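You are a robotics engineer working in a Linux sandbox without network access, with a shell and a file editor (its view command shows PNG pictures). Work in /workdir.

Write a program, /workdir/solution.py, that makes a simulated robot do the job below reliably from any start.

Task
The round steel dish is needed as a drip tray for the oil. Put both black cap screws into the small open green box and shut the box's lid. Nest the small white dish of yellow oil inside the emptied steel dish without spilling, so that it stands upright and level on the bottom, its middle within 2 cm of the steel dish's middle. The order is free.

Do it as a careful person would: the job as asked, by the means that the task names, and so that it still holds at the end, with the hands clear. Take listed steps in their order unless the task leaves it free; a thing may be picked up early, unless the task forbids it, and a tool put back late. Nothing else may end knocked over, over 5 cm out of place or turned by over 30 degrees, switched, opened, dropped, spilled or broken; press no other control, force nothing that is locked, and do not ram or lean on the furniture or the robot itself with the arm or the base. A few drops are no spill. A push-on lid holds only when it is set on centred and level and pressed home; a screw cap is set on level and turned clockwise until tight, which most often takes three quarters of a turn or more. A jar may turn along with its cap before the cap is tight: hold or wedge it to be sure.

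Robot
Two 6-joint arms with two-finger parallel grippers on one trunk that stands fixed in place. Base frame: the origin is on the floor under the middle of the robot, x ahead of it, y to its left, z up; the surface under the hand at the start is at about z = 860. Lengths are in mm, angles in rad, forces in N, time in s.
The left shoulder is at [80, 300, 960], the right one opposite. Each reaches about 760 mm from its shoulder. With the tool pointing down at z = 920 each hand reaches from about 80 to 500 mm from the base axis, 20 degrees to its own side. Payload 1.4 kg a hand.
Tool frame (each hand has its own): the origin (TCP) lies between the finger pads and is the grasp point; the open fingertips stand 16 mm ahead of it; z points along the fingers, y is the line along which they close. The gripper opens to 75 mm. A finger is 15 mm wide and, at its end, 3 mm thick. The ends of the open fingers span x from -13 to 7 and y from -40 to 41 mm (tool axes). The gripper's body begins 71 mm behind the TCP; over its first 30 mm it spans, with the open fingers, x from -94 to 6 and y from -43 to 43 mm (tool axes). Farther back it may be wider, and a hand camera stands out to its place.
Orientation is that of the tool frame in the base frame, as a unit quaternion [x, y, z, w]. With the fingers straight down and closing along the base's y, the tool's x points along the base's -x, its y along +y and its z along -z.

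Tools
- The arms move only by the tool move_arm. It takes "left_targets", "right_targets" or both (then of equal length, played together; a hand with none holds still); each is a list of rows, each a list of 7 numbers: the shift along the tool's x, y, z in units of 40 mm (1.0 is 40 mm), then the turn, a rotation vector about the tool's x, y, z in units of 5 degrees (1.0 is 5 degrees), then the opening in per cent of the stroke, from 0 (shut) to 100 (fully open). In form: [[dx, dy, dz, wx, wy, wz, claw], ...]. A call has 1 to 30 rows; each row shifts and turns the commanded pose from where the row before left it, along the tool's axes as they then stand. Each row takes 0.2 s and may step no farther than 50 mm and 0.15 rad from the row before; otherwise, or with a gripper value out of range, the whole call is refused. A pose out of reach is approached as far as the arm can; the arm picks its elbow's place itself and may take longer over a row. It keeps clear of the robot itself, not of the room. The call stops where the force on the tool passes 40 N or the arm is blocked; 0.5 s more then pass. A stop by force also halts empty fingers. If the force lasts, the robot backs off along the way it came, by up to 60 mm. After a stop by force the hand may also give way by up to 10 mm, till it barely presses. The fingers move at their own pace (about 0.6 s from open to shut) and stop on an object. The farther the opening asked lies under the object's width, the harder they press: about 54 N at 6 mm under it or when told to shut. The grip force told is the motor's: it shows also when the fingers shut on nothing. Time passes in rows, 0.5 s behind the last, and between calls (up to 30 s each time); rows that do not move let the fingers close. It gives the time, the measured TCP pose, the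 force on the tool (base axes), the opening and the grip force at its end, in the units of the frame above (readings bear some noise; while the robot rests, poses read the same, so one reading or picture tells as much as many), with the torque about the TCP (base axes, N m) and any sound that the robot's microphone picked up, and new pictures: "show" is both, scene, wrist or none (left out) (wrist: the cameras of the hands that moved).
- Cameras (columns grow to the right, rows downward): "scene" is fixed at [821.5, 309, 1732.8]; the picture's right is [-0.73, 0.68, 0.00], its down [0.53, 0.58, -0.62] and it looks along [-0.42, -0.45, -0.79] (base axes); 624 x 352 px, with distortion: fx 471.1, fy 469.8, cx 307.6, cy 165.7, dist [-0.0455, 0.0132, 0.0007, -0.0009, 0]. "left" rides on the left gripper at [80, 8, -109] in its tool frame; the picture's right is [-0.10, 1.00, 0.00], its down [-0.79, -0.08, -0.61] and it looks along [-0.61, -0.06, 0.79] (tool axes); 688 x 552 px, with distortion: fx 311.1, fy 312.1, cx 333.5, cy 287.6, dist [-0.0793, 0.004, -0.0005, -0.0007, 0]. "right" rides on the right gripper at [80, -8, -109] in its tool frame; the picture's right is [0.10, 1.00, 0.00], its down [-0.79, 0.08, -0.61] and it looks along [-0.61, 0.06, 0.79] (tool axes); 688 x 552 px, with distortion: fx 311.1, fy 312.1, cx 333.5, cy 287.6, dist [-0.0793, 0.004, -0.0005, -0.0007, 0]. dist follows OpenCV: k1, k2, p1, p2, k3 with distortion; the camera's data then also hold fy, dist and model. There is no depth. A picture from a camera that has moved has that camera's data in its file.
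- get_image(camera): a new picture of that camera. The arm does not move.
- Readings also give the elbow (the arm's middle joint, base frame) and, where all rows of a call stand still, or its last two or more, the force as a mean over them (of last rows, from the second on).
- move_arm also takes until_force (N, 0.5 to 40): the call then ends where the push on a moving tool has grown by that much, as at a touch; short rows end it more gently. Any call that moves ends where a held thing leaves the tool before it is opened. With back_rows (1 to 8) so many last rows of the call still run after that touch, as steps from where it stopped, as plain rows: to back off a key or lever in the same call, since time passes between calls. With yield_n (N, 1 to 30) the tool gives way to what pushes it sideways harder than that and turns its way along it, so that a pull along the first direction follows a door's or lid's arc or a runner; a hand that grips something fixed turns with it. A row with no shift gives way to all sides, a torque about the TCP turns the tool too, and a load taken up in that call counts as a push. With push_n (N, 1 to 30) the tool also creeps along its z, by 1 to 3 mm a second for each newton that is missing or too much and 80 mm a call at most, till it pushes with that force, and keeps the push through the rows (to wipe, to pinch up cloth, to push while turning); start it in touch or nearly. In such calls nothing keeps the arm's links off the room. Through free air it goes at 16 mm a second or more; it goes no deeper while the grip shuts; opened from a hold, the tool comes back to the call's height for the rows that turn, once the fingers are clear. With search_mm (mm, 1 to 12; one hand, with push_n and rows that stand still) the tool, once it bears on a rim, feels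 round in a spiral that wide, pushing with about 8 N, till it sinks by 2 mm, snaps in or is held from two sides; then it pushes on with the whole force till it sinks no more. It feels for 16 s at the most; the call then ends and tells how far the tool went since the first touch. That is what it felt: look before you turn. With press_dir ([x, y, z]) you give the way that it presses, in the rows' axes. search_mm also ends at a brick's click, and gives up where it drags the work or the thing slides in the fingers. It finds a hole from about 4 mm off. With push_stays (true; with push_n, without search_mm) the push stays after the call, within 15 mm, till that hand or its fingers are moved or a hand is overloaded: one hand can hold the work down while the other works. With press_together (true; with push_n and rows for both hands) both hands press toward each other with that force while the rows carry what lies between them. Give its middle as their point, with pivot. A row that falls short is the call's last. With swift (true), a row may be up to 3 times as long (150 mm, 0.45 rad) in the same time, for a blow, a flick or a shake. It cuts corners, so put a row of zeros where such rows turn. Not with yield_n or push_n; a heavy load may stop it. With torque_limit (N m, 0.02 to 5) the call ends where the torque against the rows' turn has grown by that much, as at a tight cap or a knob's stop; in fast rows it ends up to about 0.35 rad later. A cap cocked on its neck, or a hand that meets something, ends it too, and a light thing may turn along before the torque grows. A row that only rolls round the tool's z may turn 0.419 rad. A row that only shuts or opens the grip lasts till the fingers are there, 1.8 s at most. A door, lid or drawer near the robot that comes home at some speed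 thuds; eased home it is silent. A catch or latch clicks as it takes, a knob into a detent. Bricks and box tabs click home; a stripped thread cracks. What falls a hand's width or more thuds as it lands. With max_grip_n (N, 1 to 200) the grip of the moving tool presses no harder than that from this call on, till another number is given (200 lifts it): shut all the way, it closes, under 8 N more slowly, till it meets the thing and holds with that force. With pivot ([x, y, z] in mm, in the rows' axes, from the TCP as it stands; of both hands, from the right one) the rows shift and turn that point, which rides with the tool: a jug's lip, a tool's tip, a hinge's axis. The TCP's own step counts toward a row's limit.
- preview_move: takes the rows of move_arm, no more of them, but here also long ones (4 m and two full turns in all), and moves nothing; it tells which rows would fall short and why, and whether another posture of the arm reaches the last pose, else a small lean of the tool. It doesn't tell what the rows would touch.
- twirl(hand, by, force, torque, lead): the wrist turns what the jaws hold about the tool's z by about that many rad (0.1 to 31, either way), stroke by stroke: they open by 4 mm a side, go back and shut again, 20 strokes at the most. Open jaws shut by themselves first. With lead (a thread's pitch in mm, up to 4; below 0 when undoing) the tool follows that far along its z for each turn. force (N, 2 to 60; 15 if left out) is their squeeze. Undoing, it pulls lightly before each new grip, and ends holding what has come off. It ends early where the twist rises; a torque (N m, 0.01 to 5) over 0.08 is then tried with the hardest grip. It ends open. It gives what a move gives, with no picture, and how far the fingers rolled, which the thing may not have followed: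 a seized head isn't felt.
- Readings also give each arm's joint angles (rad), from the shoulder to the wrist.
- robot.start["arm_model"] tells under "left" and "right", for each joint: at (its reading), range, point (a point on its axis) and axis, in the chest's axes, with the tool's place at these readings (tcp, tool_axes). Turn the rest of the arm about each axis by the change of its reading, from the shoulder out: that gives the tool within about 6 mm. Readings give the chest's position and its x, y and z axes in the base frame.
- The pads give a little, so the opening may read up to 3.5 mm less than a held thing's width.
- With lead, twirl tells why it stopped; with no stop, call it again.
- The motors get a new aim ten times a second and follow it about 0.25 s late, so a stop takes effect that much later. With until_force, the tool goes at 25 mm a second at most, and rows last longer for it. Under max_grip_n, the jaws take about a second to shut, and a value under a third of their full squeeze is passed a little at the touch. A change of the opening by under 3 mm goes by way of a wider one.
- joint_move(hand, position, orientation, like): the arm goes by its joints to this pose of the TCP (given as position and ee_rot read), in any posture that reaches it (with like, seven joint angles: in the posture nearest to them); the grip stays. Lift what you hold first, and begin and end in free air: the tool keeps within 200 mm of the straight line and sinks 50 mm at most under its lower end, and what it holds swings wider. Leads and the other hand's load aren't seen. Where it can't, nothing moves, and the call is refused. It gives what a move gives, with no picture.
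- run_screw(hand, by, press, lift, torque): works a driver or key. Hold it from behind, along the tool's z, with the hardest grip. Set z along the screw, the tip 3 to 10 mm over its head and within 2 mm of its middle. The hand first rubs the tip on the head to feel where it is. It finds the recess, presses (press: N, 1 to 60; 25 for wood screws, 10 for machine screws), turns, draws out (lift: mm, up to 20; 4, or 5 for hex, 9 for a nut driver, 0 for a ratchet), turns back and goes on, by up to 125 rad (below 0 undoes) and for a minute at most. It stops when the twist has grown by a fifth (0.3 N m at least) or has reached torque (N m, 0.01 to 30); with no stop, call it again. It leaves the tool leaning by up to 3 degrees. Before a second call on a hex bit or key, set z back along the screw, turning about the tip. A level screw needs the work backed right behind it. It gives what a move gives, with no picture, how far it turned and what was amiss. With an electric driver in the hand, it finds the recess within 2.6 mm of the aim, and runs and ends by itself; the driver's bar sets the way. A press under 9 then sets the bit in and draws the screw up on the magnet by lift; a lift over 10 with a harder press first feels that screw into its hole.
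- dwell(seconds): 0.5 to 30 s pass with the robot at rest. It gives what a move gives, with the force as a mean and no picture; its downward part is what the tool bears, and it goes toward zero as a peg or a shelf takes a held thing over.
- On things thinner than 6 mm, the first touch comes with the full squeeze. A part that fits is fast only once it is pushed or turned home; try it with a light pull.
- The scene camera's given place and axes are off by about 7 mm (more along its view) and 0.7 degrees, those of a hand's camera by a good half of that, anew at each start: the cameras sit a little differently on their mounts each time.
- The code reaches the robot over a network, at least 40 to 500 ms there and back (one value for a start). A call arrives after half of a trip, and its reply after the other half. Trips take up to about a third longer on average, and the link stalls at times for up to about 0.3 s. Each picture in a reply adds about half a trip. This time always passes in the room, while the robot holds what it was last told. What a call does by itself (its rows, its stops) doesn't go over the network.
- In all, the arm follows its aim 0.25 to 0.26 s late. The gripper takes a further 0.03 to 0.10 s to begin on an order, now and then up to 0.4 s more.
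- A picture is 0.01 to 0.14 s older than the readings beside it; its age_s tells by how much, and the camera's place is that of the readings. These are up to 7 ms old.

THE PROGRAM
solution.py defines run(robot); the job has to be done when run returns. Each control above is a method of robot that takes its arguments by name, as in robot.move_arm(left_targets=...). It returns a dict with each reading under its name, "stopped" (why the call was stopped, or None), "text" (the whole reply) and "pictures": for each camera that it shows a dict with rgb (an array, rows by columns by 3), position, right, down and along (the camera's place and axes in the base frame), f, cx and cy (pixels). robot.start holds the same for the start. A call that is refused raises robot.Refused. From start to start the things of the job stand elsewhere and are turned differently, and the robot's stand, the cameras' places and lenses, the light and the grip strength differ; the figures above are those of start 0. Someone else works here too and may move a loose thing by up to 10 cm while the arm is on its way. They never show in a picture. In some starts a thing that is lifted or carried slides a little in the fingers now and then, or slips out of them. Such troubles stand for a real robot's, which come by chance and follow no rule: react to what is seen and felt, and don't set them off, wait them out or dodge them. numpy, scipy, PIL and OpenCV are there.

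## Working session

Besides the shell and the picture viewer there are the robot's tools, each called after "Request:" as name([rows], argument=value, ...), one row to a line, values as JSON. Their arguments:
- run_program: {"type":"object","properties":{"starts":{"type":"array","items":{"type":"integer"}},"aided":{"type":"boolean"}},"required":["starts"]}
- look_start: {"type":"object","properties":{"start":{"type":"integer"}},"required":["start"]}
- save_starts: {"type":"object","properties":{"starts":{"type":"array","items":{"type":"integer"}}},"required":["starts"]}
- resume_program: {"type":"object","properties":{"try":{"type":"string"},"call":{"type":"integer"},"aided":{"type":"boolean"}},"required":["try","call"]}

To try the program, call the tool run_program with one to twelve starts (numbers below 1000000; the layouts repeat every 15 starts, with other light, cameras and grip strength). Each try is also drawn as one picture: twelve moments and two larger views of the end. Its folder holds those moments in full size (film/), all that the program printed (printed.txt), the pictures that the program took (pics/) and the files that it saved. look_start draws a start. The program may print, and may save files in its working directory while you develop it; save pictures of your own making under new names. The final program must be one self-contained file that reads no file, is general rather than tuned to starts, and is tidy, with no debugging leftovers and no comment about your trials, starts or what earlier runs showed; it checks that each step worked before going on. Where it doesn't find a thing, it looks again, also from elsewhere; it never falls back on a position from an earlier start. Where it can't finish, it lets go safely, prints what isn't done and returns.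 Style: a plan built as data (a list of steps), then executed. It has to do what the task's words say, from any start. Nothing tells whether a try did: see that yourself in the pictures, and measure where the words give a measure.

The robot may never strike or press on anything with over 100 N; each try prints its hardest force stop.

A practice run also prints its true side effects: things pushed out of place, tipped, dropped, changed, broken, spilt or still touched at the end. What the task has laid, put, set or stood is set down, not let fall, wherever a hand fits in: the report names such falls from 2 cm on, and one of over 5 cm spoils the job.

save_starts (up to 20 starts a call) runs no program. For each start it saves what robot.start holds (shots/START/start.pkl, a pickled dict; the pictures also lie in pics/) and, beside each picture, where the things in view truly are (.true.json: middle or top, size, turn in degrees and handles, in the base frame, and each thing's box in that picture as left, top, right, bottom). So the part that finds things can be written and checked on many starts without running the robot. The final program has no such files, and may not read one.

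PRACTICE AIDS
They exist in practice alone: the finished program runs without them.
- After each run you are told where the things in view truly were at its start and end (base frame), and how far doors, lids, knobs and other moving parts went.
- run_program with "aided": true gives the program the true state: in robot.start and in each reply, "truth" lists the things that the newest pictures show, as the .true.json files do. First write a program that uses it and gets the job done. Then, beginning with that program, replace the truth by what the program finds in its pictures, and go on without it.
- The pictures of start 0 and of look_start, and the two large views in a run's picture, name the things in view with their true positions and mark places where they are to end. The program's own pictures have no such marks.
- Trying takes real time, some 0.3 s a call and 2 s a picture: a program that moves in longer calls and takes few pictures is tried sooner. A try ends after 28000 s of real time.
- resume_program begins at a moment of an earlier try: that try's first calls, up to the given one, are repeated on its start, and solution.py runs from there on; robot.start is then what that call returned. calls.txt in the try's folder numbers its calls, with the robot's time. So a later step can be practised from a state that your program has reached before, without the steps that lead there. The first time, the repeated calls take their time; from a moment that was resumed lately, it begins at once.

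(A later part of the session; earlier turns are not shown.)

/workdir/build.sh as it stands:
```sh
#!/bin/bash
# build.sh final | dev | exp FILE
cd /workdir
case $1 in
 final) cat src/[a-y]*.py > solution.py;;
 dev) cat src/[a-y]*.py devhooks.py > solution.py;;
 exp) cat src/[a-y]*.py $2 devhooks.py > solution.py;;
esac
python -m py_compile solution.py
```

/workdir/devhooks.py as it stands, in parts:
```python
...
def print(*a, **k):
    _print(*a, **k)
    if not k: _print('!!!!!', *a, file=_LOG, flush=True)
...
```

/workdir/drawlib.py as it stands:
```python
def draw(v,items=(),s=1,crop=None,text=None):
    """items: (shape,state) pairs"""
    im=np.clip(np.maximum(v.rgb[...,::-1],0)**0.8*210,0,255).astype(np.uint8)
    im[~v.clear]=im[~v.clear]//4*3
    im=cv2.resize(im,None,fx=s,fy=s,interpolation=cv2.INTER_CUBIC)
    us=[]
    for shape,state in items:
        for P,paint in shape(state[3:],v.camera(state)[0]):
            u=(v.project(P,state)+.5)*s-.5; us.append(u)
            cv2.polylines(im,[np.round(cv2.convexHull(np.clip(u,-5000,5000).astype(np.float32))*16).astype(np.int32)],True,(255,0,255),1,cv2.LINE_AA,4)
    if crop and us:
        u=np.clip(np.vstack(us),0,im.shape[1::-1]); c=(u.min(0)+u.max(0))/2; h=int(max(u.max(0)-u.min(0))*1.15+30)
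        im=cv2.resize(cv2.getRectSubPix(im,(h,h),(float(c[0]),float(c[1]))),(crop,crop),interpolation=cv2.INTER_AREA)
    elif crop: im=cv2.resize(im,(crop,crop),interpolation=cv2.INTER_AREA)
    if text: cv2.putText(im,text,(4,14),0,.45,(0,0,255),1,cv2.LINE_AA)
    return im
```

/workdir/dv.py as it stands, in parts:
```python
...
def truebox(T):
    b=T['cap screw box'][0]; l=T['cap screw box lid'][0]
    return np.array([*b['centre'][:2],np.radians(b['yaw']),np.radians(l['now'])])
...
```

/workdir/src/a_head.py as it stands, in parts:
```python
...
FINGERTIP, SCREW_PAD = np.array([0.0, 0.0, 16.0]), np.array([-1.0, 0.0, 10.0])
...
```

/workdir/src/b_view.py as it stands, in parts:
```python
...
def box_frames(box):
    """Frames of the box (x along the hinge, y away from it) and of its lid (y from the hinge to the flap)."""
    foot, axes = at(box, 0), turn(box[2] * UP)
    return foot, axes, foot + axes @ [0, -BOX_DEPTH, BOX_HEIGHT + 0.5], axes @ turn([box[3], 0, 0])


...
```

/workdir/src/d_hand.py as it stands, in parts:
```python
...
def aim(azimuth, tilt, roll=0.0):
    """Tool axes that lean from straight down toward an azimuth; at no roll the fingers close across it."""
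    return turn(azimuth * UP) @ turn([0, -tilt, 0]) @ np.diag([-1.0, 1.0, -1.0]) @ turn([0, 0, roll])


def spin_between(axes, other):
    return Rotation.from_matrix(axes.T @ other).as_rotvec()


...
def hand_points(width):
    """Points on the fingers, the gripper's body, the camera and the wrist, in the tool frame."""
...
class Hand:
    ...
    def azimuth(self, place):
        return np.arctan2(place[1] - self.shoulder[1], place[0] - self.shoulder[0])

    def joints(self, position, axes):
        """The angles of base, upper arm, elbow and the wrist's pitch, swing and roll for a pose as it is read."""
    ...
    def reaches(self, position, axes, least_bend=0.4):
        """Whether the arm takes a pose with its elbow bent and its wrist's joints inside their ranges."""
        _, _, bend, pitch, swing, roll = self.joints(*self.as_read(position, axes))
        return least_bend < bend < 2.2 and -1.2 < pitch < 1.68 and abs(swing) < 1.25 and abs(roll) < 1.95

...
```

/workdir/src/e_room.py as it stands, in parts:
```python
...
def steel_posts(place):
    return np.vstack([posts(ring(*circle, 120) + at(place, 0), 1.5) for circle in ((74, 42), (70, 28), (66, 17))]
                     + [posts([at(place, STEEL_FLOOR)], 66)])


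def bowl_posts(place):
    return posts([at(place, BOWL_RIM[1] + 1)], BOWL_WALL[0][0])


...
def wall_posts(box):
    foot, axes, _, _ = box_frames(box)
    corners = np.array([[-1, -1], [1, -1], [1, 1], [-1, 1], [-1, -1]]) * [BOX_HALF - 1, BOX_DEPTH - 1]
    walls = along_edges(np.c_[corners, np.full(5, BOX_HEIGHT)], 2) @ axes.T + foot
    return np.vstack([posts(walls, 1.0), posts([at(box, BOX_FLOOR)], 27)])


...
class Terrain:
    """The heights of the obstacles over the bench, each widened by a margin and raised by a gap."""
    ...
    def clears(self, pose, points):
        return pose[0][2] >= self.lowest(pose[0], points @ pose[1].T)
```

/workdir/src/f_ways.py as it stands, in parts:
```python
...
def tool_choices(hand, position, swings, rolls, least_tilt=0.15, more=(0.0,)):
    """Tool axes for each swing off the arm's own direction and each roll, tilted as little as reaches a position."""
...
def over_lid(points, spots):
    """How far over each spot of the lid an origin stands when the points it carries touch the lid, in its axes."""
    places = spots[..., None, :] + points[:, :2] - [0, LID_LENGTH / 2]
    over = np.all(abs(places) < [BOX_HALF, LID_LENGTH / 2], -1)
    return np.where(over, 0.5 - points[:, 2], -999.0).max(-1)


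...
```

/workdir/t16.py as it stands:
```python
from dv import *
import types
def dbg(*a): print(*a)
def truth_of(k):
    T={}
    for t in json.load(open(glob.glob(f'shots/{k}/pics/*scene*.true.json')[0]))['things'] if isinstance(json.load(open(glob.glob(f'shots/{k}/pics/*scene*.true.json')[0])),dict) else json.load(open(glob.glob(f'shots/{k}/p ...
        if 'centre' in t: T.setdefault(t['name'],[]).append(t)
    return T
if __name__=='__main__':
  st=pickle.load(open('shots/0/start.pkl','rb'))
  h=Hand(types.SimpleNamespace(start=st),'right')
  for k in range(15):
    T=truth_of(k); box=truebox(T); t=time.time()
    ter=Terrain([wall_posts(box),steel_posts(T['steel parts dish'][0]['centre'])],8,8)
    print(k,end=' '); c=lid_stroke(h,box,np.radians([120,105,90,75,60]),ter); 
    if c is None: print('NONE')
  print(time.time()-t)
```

```bash
cd /workdir && cat src/g_job.py
```

```text
# ---------------------------------------------------------------- the job

class Job:
    """What is known of the things, and the steps that work on them. A step that does not work out raises Miss."""

    def __init__(self, robot):
        self.robot, self.left, self.right = robot, Hand(robot, "left"), Hand(robot, "right")
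        self.steel = self.bowl = self.box = None
        self.screw, self.other_screws, self.stowed, self.fallen_at = None, [], [], None

    # ---- getting about

    def obstacles(self, *but):
        known = {"steel": (self.steel, steel_posts), "bowl": (self.bowl, bowl_posts),
                 "box": (self.box, wall_posts), "lid": (self.box, lid_posts)}
        return [shape(numbers) for name, (numbers, shape) in known.items() if numbers is not None and name not in but]

    def travel(self, hand, goal):
        """Goes to a pose, as high on the way as it takes to pass over everything."""
        start = hand.pose
        if distance(start, goal) < 15:
            return hand.settle(goal, 3)
        points = np.vstack([hand_points(max(hand.opening, hand.width)), *hand.load_parts()])
        terrain = Terrain(self.obstacles(), 18, 18)
        top = max(terrain.lowest(position, points @ axes.T) for position, axes in between(start, goal, 12))
        up, down = (raised(pose, max(top - pose[0][2], 0)) for pose in (start, goal))
        way = between(start, up, 35) + between(up, down, 70) + between(down, goal, 35)[:-1]
        hand.move([hand.leaned(*pose) for pose in way] + [goal], 36)

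    def close_in(self, hand, place, plan, look_again):
        """Hovers at the start of a planned course till its thing is seen to stay in its place; gives the course."""
        course = plan()
        for _ in range(6):
            self.travel(hand, course[0])
            before, place = place, look_again()
            shift = np.r_[place[:2] - before[:2], 0]
            course = [(position + shift, axes) for position, axes in course] if apart(place, before) < 12 else plan()
            if apart(place, before) < 4:
                self.travel(hand, course[0])
                return course
        raise Miss("the thing does not stay in its place")

    # ---- looking

    def views(self, hand, place):
        """Views of a place from straight on, then from either side."""
        for back, aside, height in ((45, 0, 135), (80, 0.7, 170), (80, -0.7, 170)):
            azimuth = hand.azimuth(place) + aside
            pose = hand.leaned(at(place, height) - back * heading(azimuth), aim(azimuth, 0.4))
            least = Terrain(self.obstacles(), 18, 25).lowest(pose[0], hand_points(hand.width) @ pose[1].T)
            self.travel(hand, hand.leaned(*raised(pose, max(least - pose[0][2], 0))))
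            yield hand.look()

    def sweep(self, hand):
        """Views of all the bench that a hand reaches."""
        for azimuth in (0.0, 0.45, -0.45, 0.85, -0.85):
            yield next(self.views(hand, hand.shoulder + 560 * heading(azimuth)))

    def floor_at(self, place):
        return STEEL_FLOOR if self.steel is not None and place is not None and apart(place, self.steel) < 70 else 0.0

    def spot(self, view, name, near, hand=None):
        """Seeks a thing in a view; where it is found, notes its numbers and the level of the hand that looked."""
        floor = np.array([0, 0, self.floor_at(near) if name == "bowl" else 0])
        view.level = view.level - floor
        if name == "box":
            fit = find_box(view, near, LID_ANGLES if near is None else (self.box[3],))
            fit = fit or near is not None and find_box(view, near, LID_ANGLES)
        else:
            fit = find_bowl(view, near) if name == "bowl" else find_steel(view, near)
        view.level = view.level + floor
        if fit:
            setattr(self, name, fit.state[3:])
        if fit and hand:
            hand.adopt(view, fit.state[:3] + floor)
        return bool(fit)

    def scene(self):
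        return View(self.robot.get_image(camera="scene")["pictures"]["scene"])

    def sight(self, hand, name):
        """Finds a thing round its last place, else where the scene camera sees it, else anywhere; gives the view."""
        for lead in ("last place", "scene"):
            if self.spot(self.scene(), name, None) if lead == "scene" else getattr(self, name) is not None:
                for view in self.views(hand, getattr(self, name)):
                    if self.spot(view, name, getattr(self, name), hand):
                        return view
        for view in self.sweep(hand):
            if self.spot(view, name, None, hand):
                return view
        raise Miss(f"the {NAMES[name]} is not to be seen")

    def resight(self, hand, name):
        """A thing's numbers from a look where the hand is, else from above."""
        if not self.spot(hand.look(), name, getattr(self, name), hand):
            self.sight(hand, name)
        return getattr(self, name)

    def spot_screw(self, view, near, within):
        """Notes the screws outside the box that a view shows round a place, and takes the nearest as the next one."""
        view.level_spread, found = np.minimum(view.level_spread, [0.01, 0.01, 2.5]), []
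        for floor in (STEEL_FLOOR, 0.0):
            def wanted(place):
                return self.floor_at(place) == floor and apart(place, near) < within and apart(place, self.box) > 37
            found += [(resting_screw(fit.state[3:], floor), fit) for fit in find_screws(view, floor, wanted)]
        if found:
            found.sort(key=lambda item: apart(item[0][0], near))
            self.screw, *self.other_screws = [screw for screw, _ in found]
            self.right.adopt(view, found[0][1].state[:3])
        return bool(found)

    def seek_screw(self, near, within):
        """Whether a screw is seen round a place from any side; the nearer big thing tells the hand's level."""
        name = min(("steel", "box"), key=lambda name: apart(getattr(self, name), near))
        for view in self.views(self.right, near):
            self.spot(view, name, getattr(self, name), self.right)
            if self.spot_screw(view, near, within):
                return True
        return False

    def resight_screw(self):
        hand, near, view = self.right, self.screw[0], self.right.look()
        if self.floor_at(near):
            self.spot(view, "steel", self.steel, hand)
        if not (self.spot_screw(view, near, 25) or self.seek_screw(near, 130)):
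            raise Miss("the screw is gone from its place")
        return self.screw[0]

    # ---- the steps

    def survey(self):
        """Lifts the hands and finds the three big things."""
        for hand in (self.left, self.right):
            hand.move([hand.leaned(*raised(hand.pose, max(BENCH + 140 - hand.position[2], 0)))], 40)
        view = self.scene()
        missing = [name for name in NAMES if not self.spot(view, name, None)]
        for name in missing:
            hand = self.left if name == "bowl" else self.right
            self.sight(hand, name)
            self.park(hand.side)

    def stow_screw(self, count):
        """Brings the number of screws in the box up to a count."""
        hand = self.right
        while len(self.stowed) < count:
            if hand.load is None and self.find_loose_screw():
                self.pick_screw()
            if hand.load:
                self.seat_screw()

    def find_loose_screw(self):
        """Finds a screw that is still out; tells False if the one that fell can only be in the box."""
        hand = self.right
        hand.opening = 36.0
        if self.fallen_at is not None:
            if self.seek_screw(self.fallen_at, 140 if self.floor_at(self.fallen_at) == 0 else 200):
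                return True
            in_box, self.fallen_at = apart(self.fallen_at, self.box) < 60, None
            if in_box:
                self.stowed.append(np.array([0, 0, -15.0]))
                return False
        view = self.sight(hand, "steel")
        near_side = self.steel - 5 * heading(hand.azimuth(self.steel))[:2]
        if self.spot_screw(view, near_side, 75) or self.seek_screw(self.steel, 180):
            return True
        if any(self.spot_screw(view, hand.position, 220) for view in self.sweep(hand)):
            return True
        raise Miss("no loose screw is to be seen")

    def pick_screw(self):
        hand = self.right

        def plan():
            return screw_grasp(hand, *self.screw, self.obstacles() + [screw_posts(*other) for other in self.other_screws])

        hover, pose = self.close_in(hand, self.screw[0], plan, self.resight_screw)
        self.fallen_at = self.screw[0]
        hand.move([raised(pose, 12)], 10)
        hand.move([pose], 6)
        if hand.position[2] > pose[0][2] + 7:
            raise Miss("a finger came down on something")
        hand.settle(pose, 3)
        hand.grip(0)
        foot, axis = hand.axes.T @ (self.screw[0] - hand.position), hand.axes.T @ self.screw[1]
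        lengthwise = abs(axis[1]) > 0.7
        if abs(hand.width - (SCREW_LENGTH - 1 if lengthwise else 2 * SCREW_SHANK - 1)) > 4:
            raise Miss("the fingers did not get the screw")
        middle, axis = (foot + 16 * axis) * [1, 0, 1], unit(axis * ([0, 1, 0] if lengthwise else [1, 0, 1]))
        hand.take("screw", middle - 16 * axis, axis)
        hand.move([raised(hand.pose, 20)], 8)

    def seat_screw(self):
        hand = self.right

        def plan():
            foot, axes, _, _ = box_frames(self.box)
            inmates = [screw_posts(foot + axes @ spot, UP) for spot in self.stowed]
            return screw_seat(hand, self.box, hand.load[1:3], self.obstacles(), inmates)

        self.sight(hand, "box")
        if self.box[3] < 1.3:
            raise Miss("the box is not open")
        hover, door, *inside = self.close_in(hand, self.box, plan, lambda: self.resight(hand, "box"))
        hand.move([door], 8)
        if hand.position[2] > door[0][2] + 8:
            raise Miss("the screw came down on the box's rim")
        hand.move(inside, 6)
        hand.settle(inside[-1], 3, 2)
        foot, axes, _, _ = box_frames(self.box)
        spot = (hand.position + hand.axes @ hand.load.foot - foot) @ axes
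        hand.release(hand.width + RELEASE)
        hand.move([inside[0], door, hover], 10)
        self.fallen_at = foot
        if self.spot_screw(self.sight(hand, "box"), foot, 90):
            raise Miss("the screw did not stay in the box")
        self.stowed.append(np.r_[spot[:2], BOX_FLOOR])
        self.fallen_at = None

    def shut_lid(self):
        """Pushes the lid over in one stroke and home in another, harder each time that it is seen not to be shut."""
        hand, clicked = self.right, False
        self.sight(hand, "box")
        hand.grip(0)
        for stroke in range(5):
            end = 0.75 if self.box[3] > 1.25 else -0.2 - 0.04 * stroke

            def plan():
                return lid_stroke(hand, self.box, end, self.obstacles("box", "lid"))

            course = self.close_in(hand, self.box, plan, lambda: self.resight(hand, "box"))
            hand.move(course[1:2], 12)
            hand.move(course[2:], 6)
            clicked = clicked or "click" in hand.reading["text"]
            self.box[3] = end + 0.14 if end > 0 else 0.0
            hand.move([raised(course[-1], 25)], 12)
            self.sight(hand, "box")
            if self.box[3] < (0.12 if clicked else 0.04) and end < 0:
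                return
        raise Miss("the lid does not go home")

    def nest_bowl(self):
        hand = self.left
        if hand.load is None:
            self.pick_bowl()
        self.seat_bowl()
        self.check_bowl()

    def pick_bowl(self):
        hand = self.left
        hand.opening = BOWL_OPENING
        self.sight(hand, "steel")
        self.sight(hand, "bowl")

        def foot():
            return at(self.bowl, self.floor_at(self.bowl))

        def plan():
            return bowl_pinch(hand, foot(), self.steel, self.obstacles("bowl"))

        hover, pose = self.close_in(hand, self.bowl, plan, lambda: self.resight(hand, "bowl"))
        hand.move([raised(pose, 13)], 6)
        hand.settle(raised(pose, 13), 3, 2)
        hand.move([pose], 4)
        hand.settle(pose, 2, 3)
        hand.grip(0)
        if not 1.2 < hand.width < 9:
            raise Miss("the fingers did not get the bowl's wall")
        hand.take("bowl", hand.axes.T @ (foot() - hand.position), hand.axes.T @ UP)

    def over(self, place, height):
        """The left hand's pose that holds the bowl level, so high over a place."""
        axes = self.left.load.taken_at[1]
        return at(place, height) - axes @ self.left.load.foot, axes

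    def seat_bowl(self):
        hand = self.left
        start = hand.position + hand.axes @ hand.load.foot
        hand.move([self.over(start, CARRY)], 7)
        for _ in range(5):
            before = self.steel
            hand.move([self.over(before, CARRY)], 12)
            if not self.spot(hand.look(), "steel", before, hand):
                hand.move([self.over(before + 70 * heading(hand.azimuth(before) + 2.4)[:2], CARRY)], 12)
                if not self.spot(hand.look(), "steel", before, hand):
                    raise Miss("the steel dish is not to be seen under the bowl")
            if apart(before, self.steel) < 12:
                break
        hand.settle(self.over(self.steel, CARRY), 4, 2)
        hand.move([self.over(self.steel, STEEL_FLOOR + 10)], 7)
        hand.move([self.over(self.steel, STEEL_FLOOR)], 3)
        self.bowl = self.steel.copy()
        hand.release(BOWL_OPENING)
        hand.move([raised(hand.pose, 40)], 8)

    def check_bowl(self):
        view = self.sight(self.left, "steel")
        view.level_spread = np.array([0.015, 0.015, 2.0])
        if not self.spot(view, "bowl", self.steel):
            raise Miss("the bowl is not seen standing in the steel dish")
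        if apart(self.bowl, self.steel) > 15:
            raise Miss("the bowl stands off the steel dish's middle")

    def park(self, side):
        hand = getattr(self, side)
        self.travel(hand, hand.leaned(hand.shoulder + [330, 0, 50], aim(0, 0.3)))

    # ---- after a miss

    def regroup(self):
        """Notes where a thing has fallen, and frees and lifts a hand that is down among the things."""
        for hand in (self.left, self.right):
            if hand.load and not hand.holds():
                place = hand.position + hand.axes @ hand.load.foot
                if hand.load.name == "bowl":
                    self.bowl = place[:2]
                else:
                    self.fallen_at = place
                hand.load = None
            if hand.load is None and hand.position[2] < BENCH + 90:
                hand.grip(max(hand.width + RELEASE, hand.opening))
                hand.move([raised(hand.pose, 30)], 10)

    def let_go(self):
        """Puts what is still held back where it was taken, and draws both hands back."""
        for hand in (self.left, self.right):
            if hand.load:
                above = raised(hand.load.taken_at, CARRY)
                hand.move([raised(hand.pose, max(above[0][2] - hand.position[2], 0))], 8)
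                self.travel(hand, above) if hand.load.name == "screw" else hand.move([above], 12)
                hand.move([hand.load.taken_at], 6)
                hand.release(hand.width + 20)
            self.park(hand.side)
```

```bash
cd /workdir && cat devhooks.py mock.py vs.py dv.py; ls runs | tail -30
```

```text
# ---------------------------------------------------------------- DEV HOOKS (not in the final program)
import pickle as _pk, os as _os, traceback as _tb
exec(open('/workdir/drawlib.py').read())
np.set_printoptions(suppress=True, precision=1, linewidth=200, legacy='1.25')
_LOG = open('dbg.txt', 'w'); _N = [0]; _REC = []; _TRUTH = {}
def dbg(*a):
    print(*a, file=_LOG, flush=True)
class _Robot:
    def __init__(s, r):
        s._r = r; s.start = dict(r.start); s.start['pictures'] = {c: (r.start.get('pictures') or {}).get(c) or r.get_image(camera=c)['pictures'][c] for c in ('scene', 'left', 'right')}; s.Refused = r.Refused; s.n = 0; s.note(r.start)
    def note(s, reply):
        T = {}
        for t in reply.get('truth', []) or []:
            if 'centre' in t: T.setdefault(t['name'], []).append(t)
        _TRUTH.update(T); return T
    def __getattr__(s, k):
        f = getattr(s._r, k)
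        def g(**kw):
            reply = f(**kw); s.n += 1; s.note(reply)
            if k == 'move_arm':
                for side in ('left', 'right'):
                    rows = kw.get(side + '_targets')
                    if rows:
                        txt = reply['text']; snd = [l for l in txt.split('\n') if 'sound' in l.lower() or 'heard' in l.lower()]
                        dbg(f"#{s.n} t{reply['time_s']:.1f} {side[0]} {len(rows)}r {np.linalg.norm(np.array(rows)[:,:3].sum(0))*40:.1f}mm ->", np.array(reply[side + '_position']),
                            'F', np.array(reply[side + '_ft_force']), 'w', reply[side + '_grip_width'], reply['stopped'] or '', *snd)
            return reply
        return g
_look = Hand.look
def _look2(self, *a, **k):
    v = _look(self, *a, **k); _N[0] += 1; v.number = _N[0]
    _pk.dump(dict(rgb=v.rgb.astype(np.float16), clear=np.packbits(v.clear), **{k: getattr(v, k) for k in ('lens', 'eye', 'axes', 'pivot', 'close', 'level', 'level_spread')},
                  pose=self.read_pose(), width=self.width, side=self.side, truth=dict(_TRUTH)), open(f'v{_N[0]:02d}.pkl', 'wb'))
    cv2.imwrite(f'v{_N[0]:02d}.jpg', draw(v, text=f'{_N[0]}'))
    return v
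Hand.look = _look2
def _show(v, items):
    n = getattr(v, 'number', 0); v.items = getattr(v, 'items', []) + items
    cv2.imwrite(f'v{n:02d}.jpg', draw(v, v.items, text=f'{n}'))
def _wrap(name, shape):
    f = globals()[name]
    def g(view, *a, **k):
        r = f(view, *a, **k); fits = r if isinstance(r, list) else [r] if r else []
        sh = shape(*a, **k)
        dbg(f"  v{getattr(view, 'number', 0)} {name}", *[f"lv {np.degrees(x.state[:2])} {x.state[2]:.1f} n {x.state[3:5]} {np.degrees(x.state[5:])} m{x.match:.2f}/{x.count}" for x in fits] or ['NONE'])
        _show(view, [(sh, x.state) for x in fits])
        return r
    globals()[name] = g
_wrap('find_steel', lambda *a, **k: steel_shape); _wrap('find_bowl', lambda *a, **k: bowl_shape); _wrap('find_box', lambda *a, **k: box_shape)
_wrap('find_screws', lambda floor, *a, **k: (lambda n, e: screw_parts(*resting_screw(n, floor))))
def tr(*names):
    for n in names:
        for t in _TRUTH.get(n, []): dbg('   TRUE', n, t['centre'], t.get('yaw', ''), t.get('tilt', ''), t.get('now', ''))
def _short(x): return np.array2string(np.asarray(x), precision=1)
def _plan(name):
    f = globals()[name]
    def g(hand, *a, **k):
        c = f(hand, *a, **k); p, R = c[-1]
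        extra = ''
        if name == 'screw_seat': extra = 'fall %.1f' % (p[2] + (screw_points(*a[1]) @ R.T)[:, 2].min() - 862)
        dbg(' ', name, _short(p), 'tilt %.0f' % np.degrees(np.arccos(-R[2, 2])), 'q', _short(np.degrees(hand.joints(p, R)).round()), 'open', hand.opening, extra)
        return c
    globals()[name] = g
for _n in ('screw_grasp', 'screw_seat', 'lid_stroke', 'bowl_pinch'): _plan(_n)
_LAST = {}
_note = _Robot.note
def _note2(s, reply):
    T = _note(s, reply)
    for n in ('cap screw', 'cap screw box', 'cap screw box lid', 'dish of linseed oil', 'steel parts dish'):
        now = [(t['centre'], t.get('yaw', ''), t.get('tilt', ''), t.get('now', '')) for t in T.get(n, [])]
        for x in now:
            if x not in _LAST.get(n, []): dbg('   TRUE', n, *x)
        if now: _LAST[n] = (_LAST.get(n, []) + now)[-6:]
    return T
_Robot.note = _note2
def _say(name):
    f = getattr(Job, name)
    def g(self, *a):
        dbg('=====', name, *a); return f(self, *a)
    g.__name__ = name; setattr(Job, name, g)
for _n in ('find_loose_screw', 'pick_screw', 'seat_screw', 'pick_bowl', 'seat_bowl', 'check_bowl', 'regroup'): _say(_n)
_print = print
def print(*a, **k):
    _print(*a, **k)
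    if not k: _print('!!!!!', *a, file=_LOG, flush=True)
_run = run
def run(robot):
    try: _run(_Robot(robot))
    except Exception: dbg(_tb.format_exc()); raise
"""Offline smoke test of the job's logic and planners: ideal arm, finders answer from the truth."""
from t16 import *
import dv, traceback
G=dv.__dict__
st=pickle.load(open('shots/0/start.pkl','rb'))
class Refused(Exception): pass
class R:
    Refused=Refused
    def __init__(s,k):
        s.start=st; s.P={n:list(toolpose(st,n)) for n in('left','right')}; s.w={'left':75,'right':75}; s.t=0
        T=truth_of(k); s.box=truebox(T); s.steel=np.array(T['steel parts dish'][0]['centre'][:2]); s.bowl=np.array(T['dish of linseed oil'][0]['centre'][:2]); s.screws=[np.array(x['centre'][:2]) for x in T['cap screw']]; s.n=0
    def get_image(s,camera): s.n+=1; return {'pictures':{camera:st['pictures'][camera]}}
    def move_arm(s,**k):
        (n,rows),=k.items(); n=n[:-8]; p,A=s.P[n]; s.t+=.2*len(rows)+.7
        for r in rows:
            assert np.linalg.norm(r[:3])*40<50 and np.radians(np.linalg.norm(r[3:6])*5)<.15 and 0<=r[6]<=100,r
            p=p+A@np.array(r[:3])*40; A=A@turn(np.radians(np.array(r[3:6])*5))
        s.P[n]=[p,A]; w=rows[-1][6]*.75
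        if w==0 and s.w[n]>12:
            near=[x for x in s.screws if apart(x,p)<25 and p[2]<930]
            if near and n=='right': s.screws=[x for x in s.screws if x is not near[0]]; w=11
            if n=='left': w=3; s.bowl=s.steel
        elif w==0: w=s.w[n]
        s.w[n]=w; out={'stopped':None,'text':'click'}
        for m in s.P: out.update({m+'_position':s.P[m][0]-[0,0,0],m+'_ee_rot':Rotation.from_matrix(s.P[m][1]).as_quat(),m+'_grip_width':s.w[m]})
        return out
G['PLAY']=np.zeros(6)+1e-5
def test(k,edit=None):
    r=R(k); F=lambda v,x:Fit(np.r_[v.level,x],1,99)
    if edit: edit(r)
    G['find_steel']=lambda v,near=None:F(v,r.steel); G['find_bowl']=lambda v,near=None:F(v,r.bowl)
    G['find_box']=lambda v,near=None,angles=():F(v,r.box if near is None else np.r_[r.box[:3],angles[0]])
    G['find_screws']=lambda v,floor,wanted:[F(v,x) for x in r.screws if wanted(x)]
    t=time.time(); G['run'](r); print(k,'t %.0f pics %d cpu %.0f'%(r.t,r.n,time.time()-t))
def _plan(name):
    f=G[name]
    def g(hand,*a):
        c=f(hand,*a); p,A=c[-1]; print(name[-5:],'%.0f'%np.degrees(np.arccos(-A[2,2])),('f%.0f'%(p[2]+(screw_points(*a[1])@A.T)[:,2].min()-862)) if name=='screw_seat' else '',end='| '); return c
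    G[name]=g
for n in ('screw_grasp','screw_seat','lid_stroke','bowl_pinch'): _plan(n)
if __name__=='__main__':
    for k in map(int,sys.argv[1:]) if sys.argv[1:] else range(15): test(k)
import sys,glob,cv2
from sheet import sheet
run=sys.argv[1]; d=glob.glob(f'/workdir/runs/{run}')[-1]
ns=[]
for a in sys.argv[2].split(','):
    lo,_,hi=a.partition('-'); ns+=range(int(lo),int(hi or lo)+1)
s=float(sys.argv[3]) if len(sys.argv)>3 else .6
ims=[]
for n in ns:
    i=cv2.imread(f'{d}/v{n:02d}.jpg') if glob.glob(f'{d}/v{n:02d}.jpg') else None
    if i is not None: ims.append(i[20:440,130:630])
sheet(ims,'/workdir/pics/a.png',min(len(ims),int(1600/(500*s))),s,ns)
import glob,pickle,json,sys,time
for f in sorted(glob.glob('/workdir/src/[a-y]*.py')): exec(compile(open(f).read(),f,'exec'),globals())
from sheet import sheet
np.set_printoptions(suppress=True,precision=1,linewidth=200,legacy='1.25')
exec(open('/workdir/drawlib.py').read())
def toolpose(r,side): return np.array(r[side+'_position']),Rotation.from_quat(r[side+'_ee_rot']).as_matrix()
def calib(r,side):
    v=View(r['pictures'][side]); p,R=toolpose(r,side); w=r[side+'_grip_width']
    v.eye=v.pivot=R.T@(v.eye-p); v.axes=R.T@v.axes; v.level_spread=np.array([1e-5,1e-5,1e-5]); v.clear[417:]=False
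    f=v.fit(lambda x,eye:[((P-eye)@turn(x[3:6]).T+eye+x[:3],'black') for P in finger_parts(w)],np.zeros(9),[4,4,4,.004,.004,.004],(20,14,10,8,5,3,2))
    x=f.state[3:]
    T=turn(x[3:6]).T
    return v.eye-T@x[:3],T@v.axes,f.match
def wview(r,side,mount):
    v=View(r['pictures'][side]); p,R=toolpose(r,side); w=r[side+'_grip_width']
    v.eye=p+R@mount[0]; v.axes=R@mount[1]; v.pivot=p; v.level_spread=np.array([.05,.05,8.]); v.close=True
    v.hide([P@R.T+p for P in finger_parts(w)+[block((-94,10),(-w/2-25,w/2+25),(-62,-90)),block((-94,10),(-50,50),(-65,-100))]])
    return v
def truths(r):
    T={}
    for t in r['truth']:
        if 'centre' in t: T.setdefault(t['name'],[]).append(t)
    return T
def truebox(T):
    b=T['cap screw box'][0]; l=T['cap screw box lid'][0]
    return np.array([*b['centre'][:2],np.radians(b['yaw']),np.radians(l['now'])])
def loadv(run,n):
    d=pickle.load(open(glob.glob(f'/workdir/runs/{run}')[-1]+f'/v{n:02d}.pkl','rb')); v=View.__new__(View); v.__dict__.update(d)
    v.rgb=d['rgb'].astype(np.float32); v.clear=np.unpackbits(d['clear'])[:v.rgb[...,0].size].reshape(v.rgb.shape[:2])>0; v.sort_paints(); return v
def dbg(*a): print(*a)
002_start0
003_start13
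004_start1
004_start12
004_start2
004_start3
004_start4
004_start5
004_start6
004_start7
004_start8
004_start9
005_start0
006_start0
007_start0
007_start2
007_start4
008_start0
009_start8
010_start8
011_start8
012_start8
013_start0
013_start8
014_start0
015_start8
```

```bash
cd /workdir && cat t16.py | head -30; cat > t19.py <<'EOF'
from t16 import *
import dv
G=dv.__dict__
st=pickle.load(open('shots/0/start.pkl','rb'))
class R: start=st
hand=Hand(R,'right')
k=int(sys.argv[1])
T=truth_of(k); box=truebox(T); steel=np.array(T['steel parts dish'][0]['centre'][:2]); bowl=np.array(T['dish of linseed oil'][0]['centre'][:2])
print(box[:2],np.degrees(box[2:]),steel,bowl)
def ls(hand, box, end, obstacles):
    hinge, lids = box_frames(box)[2], [box_frames([*box[:3], angle])[3] for angle in np.linspace(box[3], end, 6)]
    spots = np.stack(np.meshgrid(np.arange(-30, 31, 5.0), np.arange(20, 56, 5.0), indexing="ij"), -1)
    points, middle = hand_points(0) - FINGERTIP, hinge + lids[0] @ [0, 42, 10]
    options = []
    for axes in tool_choices(hand, middle, np.linspace(-1.2, 1.2, 9), np.linspace(-1.6, 1.6, 5), more=(0, 0.15, 0.3)):
        heights = np.array([over_lid(points @ axes.T @ lid, spots) for lid in lids])
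        slope = (maximum_filter(heights, (1, 3, 3)) - minimum_filter(heights, (1, 3, 3))).max(0) / 10
        costs = np.hypot(1, slope) * 42 / np.minimum(spots[..., 1], 42) + abs(spots[..., 0]) / 80 + spots[..., 1] / 100
        costs += 0.3 * np.linalg.norm(spin_between(axes, aim(hand.azimuth(middle), 0.3)))
        for index in np.argsort(costs[1:-1, 1:-1], None)[:6]:
            i, j = np.add(np.unravel_index(index, costs[1:-1, 1:-1].shape), 1)
            options.append((costs[i, j], axes, spots[i, j], heights[:, i, j]))
    around, walls = Terrain(obstacles, 12, 15), Terrain([wall_posts(box)], 4, 4)
    for c, axes, spot, heights in sorted(options, key=lambda option: option[0])[:25]:
        tips = [hinge + lid @ [*spot, height] for lid, height in zip(lids, heights)]
        behind = tips[0] + 14 * lids[0][:, 2]
        course = [(tip - axes @ FINGERTIP, axes) for tip in [behind - 40 * axes[:, 2], behind] + tips]
        print('%.2f'%c,'tilt %.0f az %.0f'%(np.degrees(np.arccos(-axes[2,2])),np.degrees(np.arctan2(axes[1,2],axes[0,2])-hand.azimuth(middle))),np.degrees(hand.joints(*course[2])).round(),spot,heights.round(),''.join('r' if not hand.reaches(*p) else 'a' if not around.clears(p,hand_points(0)) else 'w' if not walls.clears(p,hand_points(0)) else '.' for p in course))
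ls(hand,box,float(sys.argv[2]),[steel_posts(steel),bowl_posts(bowl)])
EOF
python t19.py 4 0.75
```

```text
from dv import *
import types
def dbg(*a): print(*a)
def truth_of(k):
    T={}
    for t in json.load(open(glob.glob(f'shots/{k}/pics/*scene*.true.json')[0]))['things'] if isinstance(json.load(open(glob.glob(f'shots/{k}/pics/*scene*.true.json')[0])),dict) else json.load(open(glob.glob(f'shots/{k}/pics/*scene*.true.json')[0])):
        if 'centre' in t: T.setdefault(t['name'],[]).append(t)
    return T
if __name__=='__main__':
  st=pickle.load(open('shots/0/start.pkl','rb'))
  h=Hand(types.SimpleNamespace(start=st),'right')
  for k in range(15):
    T=truth_of(k); box=truebox(T); t=time.time()
    ter=Terrain([wall_posts(box),steel_posts(T['steel parts dish'][0]['centre'])],8,8)
    print(k,end=' '); c=lid_stroke(h,box,np.radians([120,105,90,75,60]),ter); 
    if c is None: print('NONE')
  print(time.time()-t)
[ 684. -193.] [113. 120.] [580.   0.] [485. 163.]
2.12 tilt 63 az 17 [10. 12. 16. 24. 16. -8.] [ 0. 45.] [209. 164. 180. 171.  14.  10.] rrrrrr..
2.17 tilt 60 az 0 [13. 13. 16. 27. -2.  1.] [-5. 50.] [206. 168. 174.  15.  10.   9.] rrrrr...
2.18 tilt 63 az 17 [10. 12. 16. 24. 16. -8.] [-5. 45.] [209. 164. 180. 171.  14.  10.] rrrrrr..
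2.18 tilt 63 az 17 [11. 12. 16. 24. 15. -8.] [ 5. 45.] [209. 164. 180. 171.  14.  10.] rrrrrr..
2.23 tilt 60 az 0 [13. 13. 16. 27. -2.  1.] [-10.  50.] [206. 168. 174.  15.  10.   9.] rrrrr...
2.24 tilt 63 az 17 [11. 12. 16. 24. 15. -8.] [10. 45.] [207. 164. 180. 171.  14.  10.] rrrrrr..
2.28 tilt 66 az -17 [ 20.  16.  16.  26. -24. -35.] [ 5. 40.] [ 94. 172. 180.  31.  20.  14.] rrrrr...
2.30 tilt 60 az 0 [13. 13. 16. 27. -2.  1.] [-15.  50.] [206. 168. 177.  15.  10.   9.] rrrrr...
2.31 tilt 63 az 17 [12. 12. 16. 24. 15. -8.] [15. 45.] [207. 164. 180. 171.  14.  10.] rrrrrr..
2.32 tilt 72 az 17 [ 9.  9. 16. 12. 18. -6.] [-10.  40.] [214. 207. 174. 180.  23.  14.] rrrrrr..
2.33 tilt 72 az 17 [10.  9. 16. 12. 17. -6.] [ 0. 40.] [206. 207. 174. 180.  23.  14.] rrrrrr..
2.34 tilt 66 az -17 [ 20.  16.  16.  26. -24. -34.] [10. 40.] [ 94. 172. 179.  26.  20.  14.] rrrrr...
2.35 tilt 77 az -0 [13.  6. 16.  3. -2.  0.] [-15.  45.] [221. 210. 162. 177. 159.  14.] rrrrrrr.
2.36 tilt 60 az 0 [12. 13. 16. 27. -1.  1.] [-20.  50.] [206. 168. 177.  15.  10.   9.] rrrrr...
2.37 tilt 57 az 0 [ 17.  16.  16.  32.  -5. -43.] [10. 45.] [152. 176. 167.  22.  14.  10.] rrrrr...
2.37 tilt 63 az 17 [12. 12. 16. 24. 14. -7.] [20. 45.] [207. 164. 180. 171.  14.  10.] rrrrrr..
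2.37 tilt 66 az -17 [ 21.  16.  16.  27. -24. -34.] [15. 40.] [ 94. 167. 179.  25.  18.  14.] rrrrr...
2.38 tilt 66 az -17 [ 21.  17.  16.  27. -24. -34.] [15. 45.] [ 90. 167. 179.  21.  16.  12.] rrrrr...
2.38 tilt 72 az 17 [ 9.  9. 16. 12. 18. -6.] [-15.  40.] [214. 207. 172. 175.  23.  14.] rrrrrr..
2.39 tilt 72 az 17 [10.  9. 16. 12. 17. -6.] [-5. 40.] [210. 207. 174. 180.  23.  14.] rrrrrr..
2.40 tilt 95 az -34 [ 22.   3.  16. -20. -45. -50.] [-25.  40.] [ 87.  90.  77. 164. 173.  45.] rrrrrrr.
2.43 tilt 60 az 0 [13. 12. 16. 26. -1.  1.] [-15.  35.] [212. 163. 177. 168.  20.  13.] rrrrrr..
2.43 tilt 74 az -17 [ 20.  12.  16.  13. -25. -38.] [ 5. 35.] [ 95.  85. 179. 178.  30.  22.] arrrrr..
2.44 tilt 83 az -17 [ 21.   9.  16.   0. -27. -42.] [10. 45.] [ 95.  90. 172. 180.  27.  19.] arrrrr..
2.45 tilt 80 az 17 [ 9. 11. 16.  5. 18. -3.] [15. 50.] [119. 206. 163. 179. 172.  12.] arrrrrra
```

```bash
cd /workdir && ./build.sh dev
```

```text
(no output)
```

Request:
run_program(starts=[8,3], aided=true)

```text
start 8: the program ran to its end; ended at 187 s after 94 calls; force stops 0; side effects: none; picture: runs/016_start8/film.png
truly, at the start (base frame, mm): cap screw middle [580.0, -25.0, 890.0], turned -90.0 degrees; cap screw box top [610.0, -268.0, 862.0], turned -27.0 degrees; cap screw middle [580.0, -75.0, 890.0], turned -90.0 degrees; cap screw box lid middle [591.0, -307.0, 941.0], turned to 120.0 degrees (shut 0.0, open 150.0); dish of linseed oil middle [457.0, 117.0, 875.0], turned 173.0 degrees; parts dish top [580.0, -50.0, 874.0], turned -90.0 degrees; cap screw box middle [610.0, -268.0, 887.0], turned -27.0 degrees; steel parts dish middle [580.0, -50.0, 881.0], turned -90.0 degrees; lock washer box lid middle [753.0, 199.0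, 903.0], turned to -0.0 degrees (shut 0.0, open 150.0); button middle [756.0, -400.0, 884.0], slid to -0.0 (shut 0.0, open 2.0); lock washer box middle [755.0, 199.0, 881.0], turned -100.0 degrees; wood moisture meter middle [775.0, -400.0, 872.0], turned -90.0 degrees; taper plug box middle [793.0, 94.0, 887.0], turned -91.0 degrees; taper plug box lid middle [795.0, 94.0, 914.0], turned to -0.0 degrees (shut 0.0, open 150.0)
truly, at the end (base frame, mm): cap screw box top [609.0, -270.0, 862.0], turned -25.0 degrees; cap screw box lid middle [610.0, -268.0, 915.0], turned to -0.0 degrees (shut 0.0, open 150.0); dish of linseed oil middle [580.0, -55.0, 889.0], turned 174.0 degrees; parts dish top [580.0, -50.0, 874.0], turned -90.0 degrees; cap screw box middle [609.0, -270.0, 887.0], turned -25.0 degrees; steel parts dish middle [580.0, -50.0, 881.0], turned -90.0 degrees; lock washer box lid middle [753.0, 199.0, 903.0], turned to -0.0 degrees (shut 0.0, open 150.0); button middle [756.0, -400.0, 884.0], slid to -0.0 (shut 0.0, open 2.0); lock washer box middle [755.0, 199.0, 881.0], turned -100.0 degrees; wood moisture meter middle [775.0, -400.0, 872.0], turned -90.0 degrees
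truly, parts that move: cap screw box lid turns from 0 (shut) to 150 (open) degrees: 120 at the start, -0 to 129.6 on the way, -0 at the end; lock washer box lid turns from 0 (shut) to 150 (open) degrees: -0 at the start, -0 to -0 on the way, -0 at the end; button slides from 0 (shut) to 2 (open) mm: -0 at the start, -0 to -0 on the way, -0 at the end; taper plug box lid turns from 0 (shut) to 150 (open) degrees: -0 at the start, -0 to -0 on the way, -0 at the end; clamp arm turns from 0 (shut) to 90 (open) degrees: -0 at the start, -0 to -0 on the way, -0 at the end; clamp lever turns from 0 (shut) to 40 (open) degrees: -0 at the start, -0 to -0 on the way, -0 at the end; parts scale tare button slides from 0 (shut) to 2 (open) mm: -0 at the start, -0 to -0 on the way, -0 at the end
The job is done.

start 3: the program ran to its end; ended at 183 s after 82 calls; force stops 0; side effects: none; picture: runs/016_start3/film.png
truly, at the start (base frame, mm): cap screw middle [530.0, -25.0, 890.0], turned -90.0 degrees; cap screw box top [556.0, -238.0, 862.0], turned 83.0 degrees; cap screw middle [530.0, -75.0, 890.0], turned -90.0 degrees; cap screw box lid middle [599.0, -243.0, 941.0], turned to 120.0 degrees (shut 0.0, open 150.0); dish of linseed oil middle [435.0, 261.0, 875.0], turned 46.0 degrees; parts dish top [530.0, -50.0, 874.0], turned -90.0 degrees; cap screw box middle [556.0, -238.0, 887.0], turned 83.0 degrees; steel parts dish middle [530.0, -50.0, 881.0], turned -90.0 degrees; wood moisture meter middle [725.0, -400.0, 872.0], turned -90.0 degrees; lock washer box lid middle [703.0, 199.0, 903.0], turned to -0.0 degrees (shut 0.0, open 150.0); lock washer box middle [705.0, 199.0, 881.0], turned -100.0 degrees; parts scale tare button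 middle [689.0, -615.0, 879.0], slid to -0.0 (shut 0.0, open 2.0)
truly, at the end (base frame, mm): cap screw box top [559.0, -237.0, 862.0], turned 84.0 degrees; cap screw box lid middle [556.0, -237.0, 915.0], turned to -0.0 degrees (shut 0.0, open 150.0); dish of linseed oil middle [530.0, -53.0, 889.0], turned 48.0 degrees; parts dish top [530.0, -50.0, 874.0], turned -90.0 degrees; cap screw box middle [559.0, -237.0, 887.0], turned 84.0 degrees; steel parts dish middle [530.0, -50.0, 881.0], turned -90.0 degrees; lock washer box lid middle [703.0, 199.0, 903.0], turned to -0.0 degrees (shut 0.0, open 150.0); button middle [706.0, -400.0, 884.0], slid to -0.0 (shut 0.0, open 2.0); lock washer box middle [705.0, 199.0, 881.0], turned -100.0 degrees; wood moisture meter middle [725.0, -400.0, 872.0], turned -90.0 degrees; taper plug box lid middle [745.0, 94.0, 914.0], turned to -0.0 degrees (shut 0.0, open 150.0); taper plug box middle [743.0, 94.0, 887.0], turned -91.0 degrees
truly, parts that move: cap screw box lid turns from 0 (shut) to 150 (open) degrees: 120 at the start, -0 to 120 on the way, -0 at the end; lock washer box lid turns from 0 (shut) to 150 (open) degrees: -0 at the start, -0 to -0 on the way, -0 at the end; parts scale tare button slides from 0 (shut) to 2 (open) mm: -0 at the start, -0 to -0 on the way, -0 at the end; taper plug box lid turns from 0 (shut) to 150 (open) degrees: -0 at the start, -0 to -0 on the way, -0 at the end; clamp arm turns from 0 (shut) to 90 (open) degrees: -0 at the start, -0 to -0 on the way, -0 at the end; clamp lever turns from 0 (shut) to 40 (open) degrees: -0 at the start, -0 to -0 on the way, -0 at the end; button slides from 0 (shut) to 2 (open) mm: -0 at the start, -0 to -0 on the way, -0 at the end
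The job is done.
```

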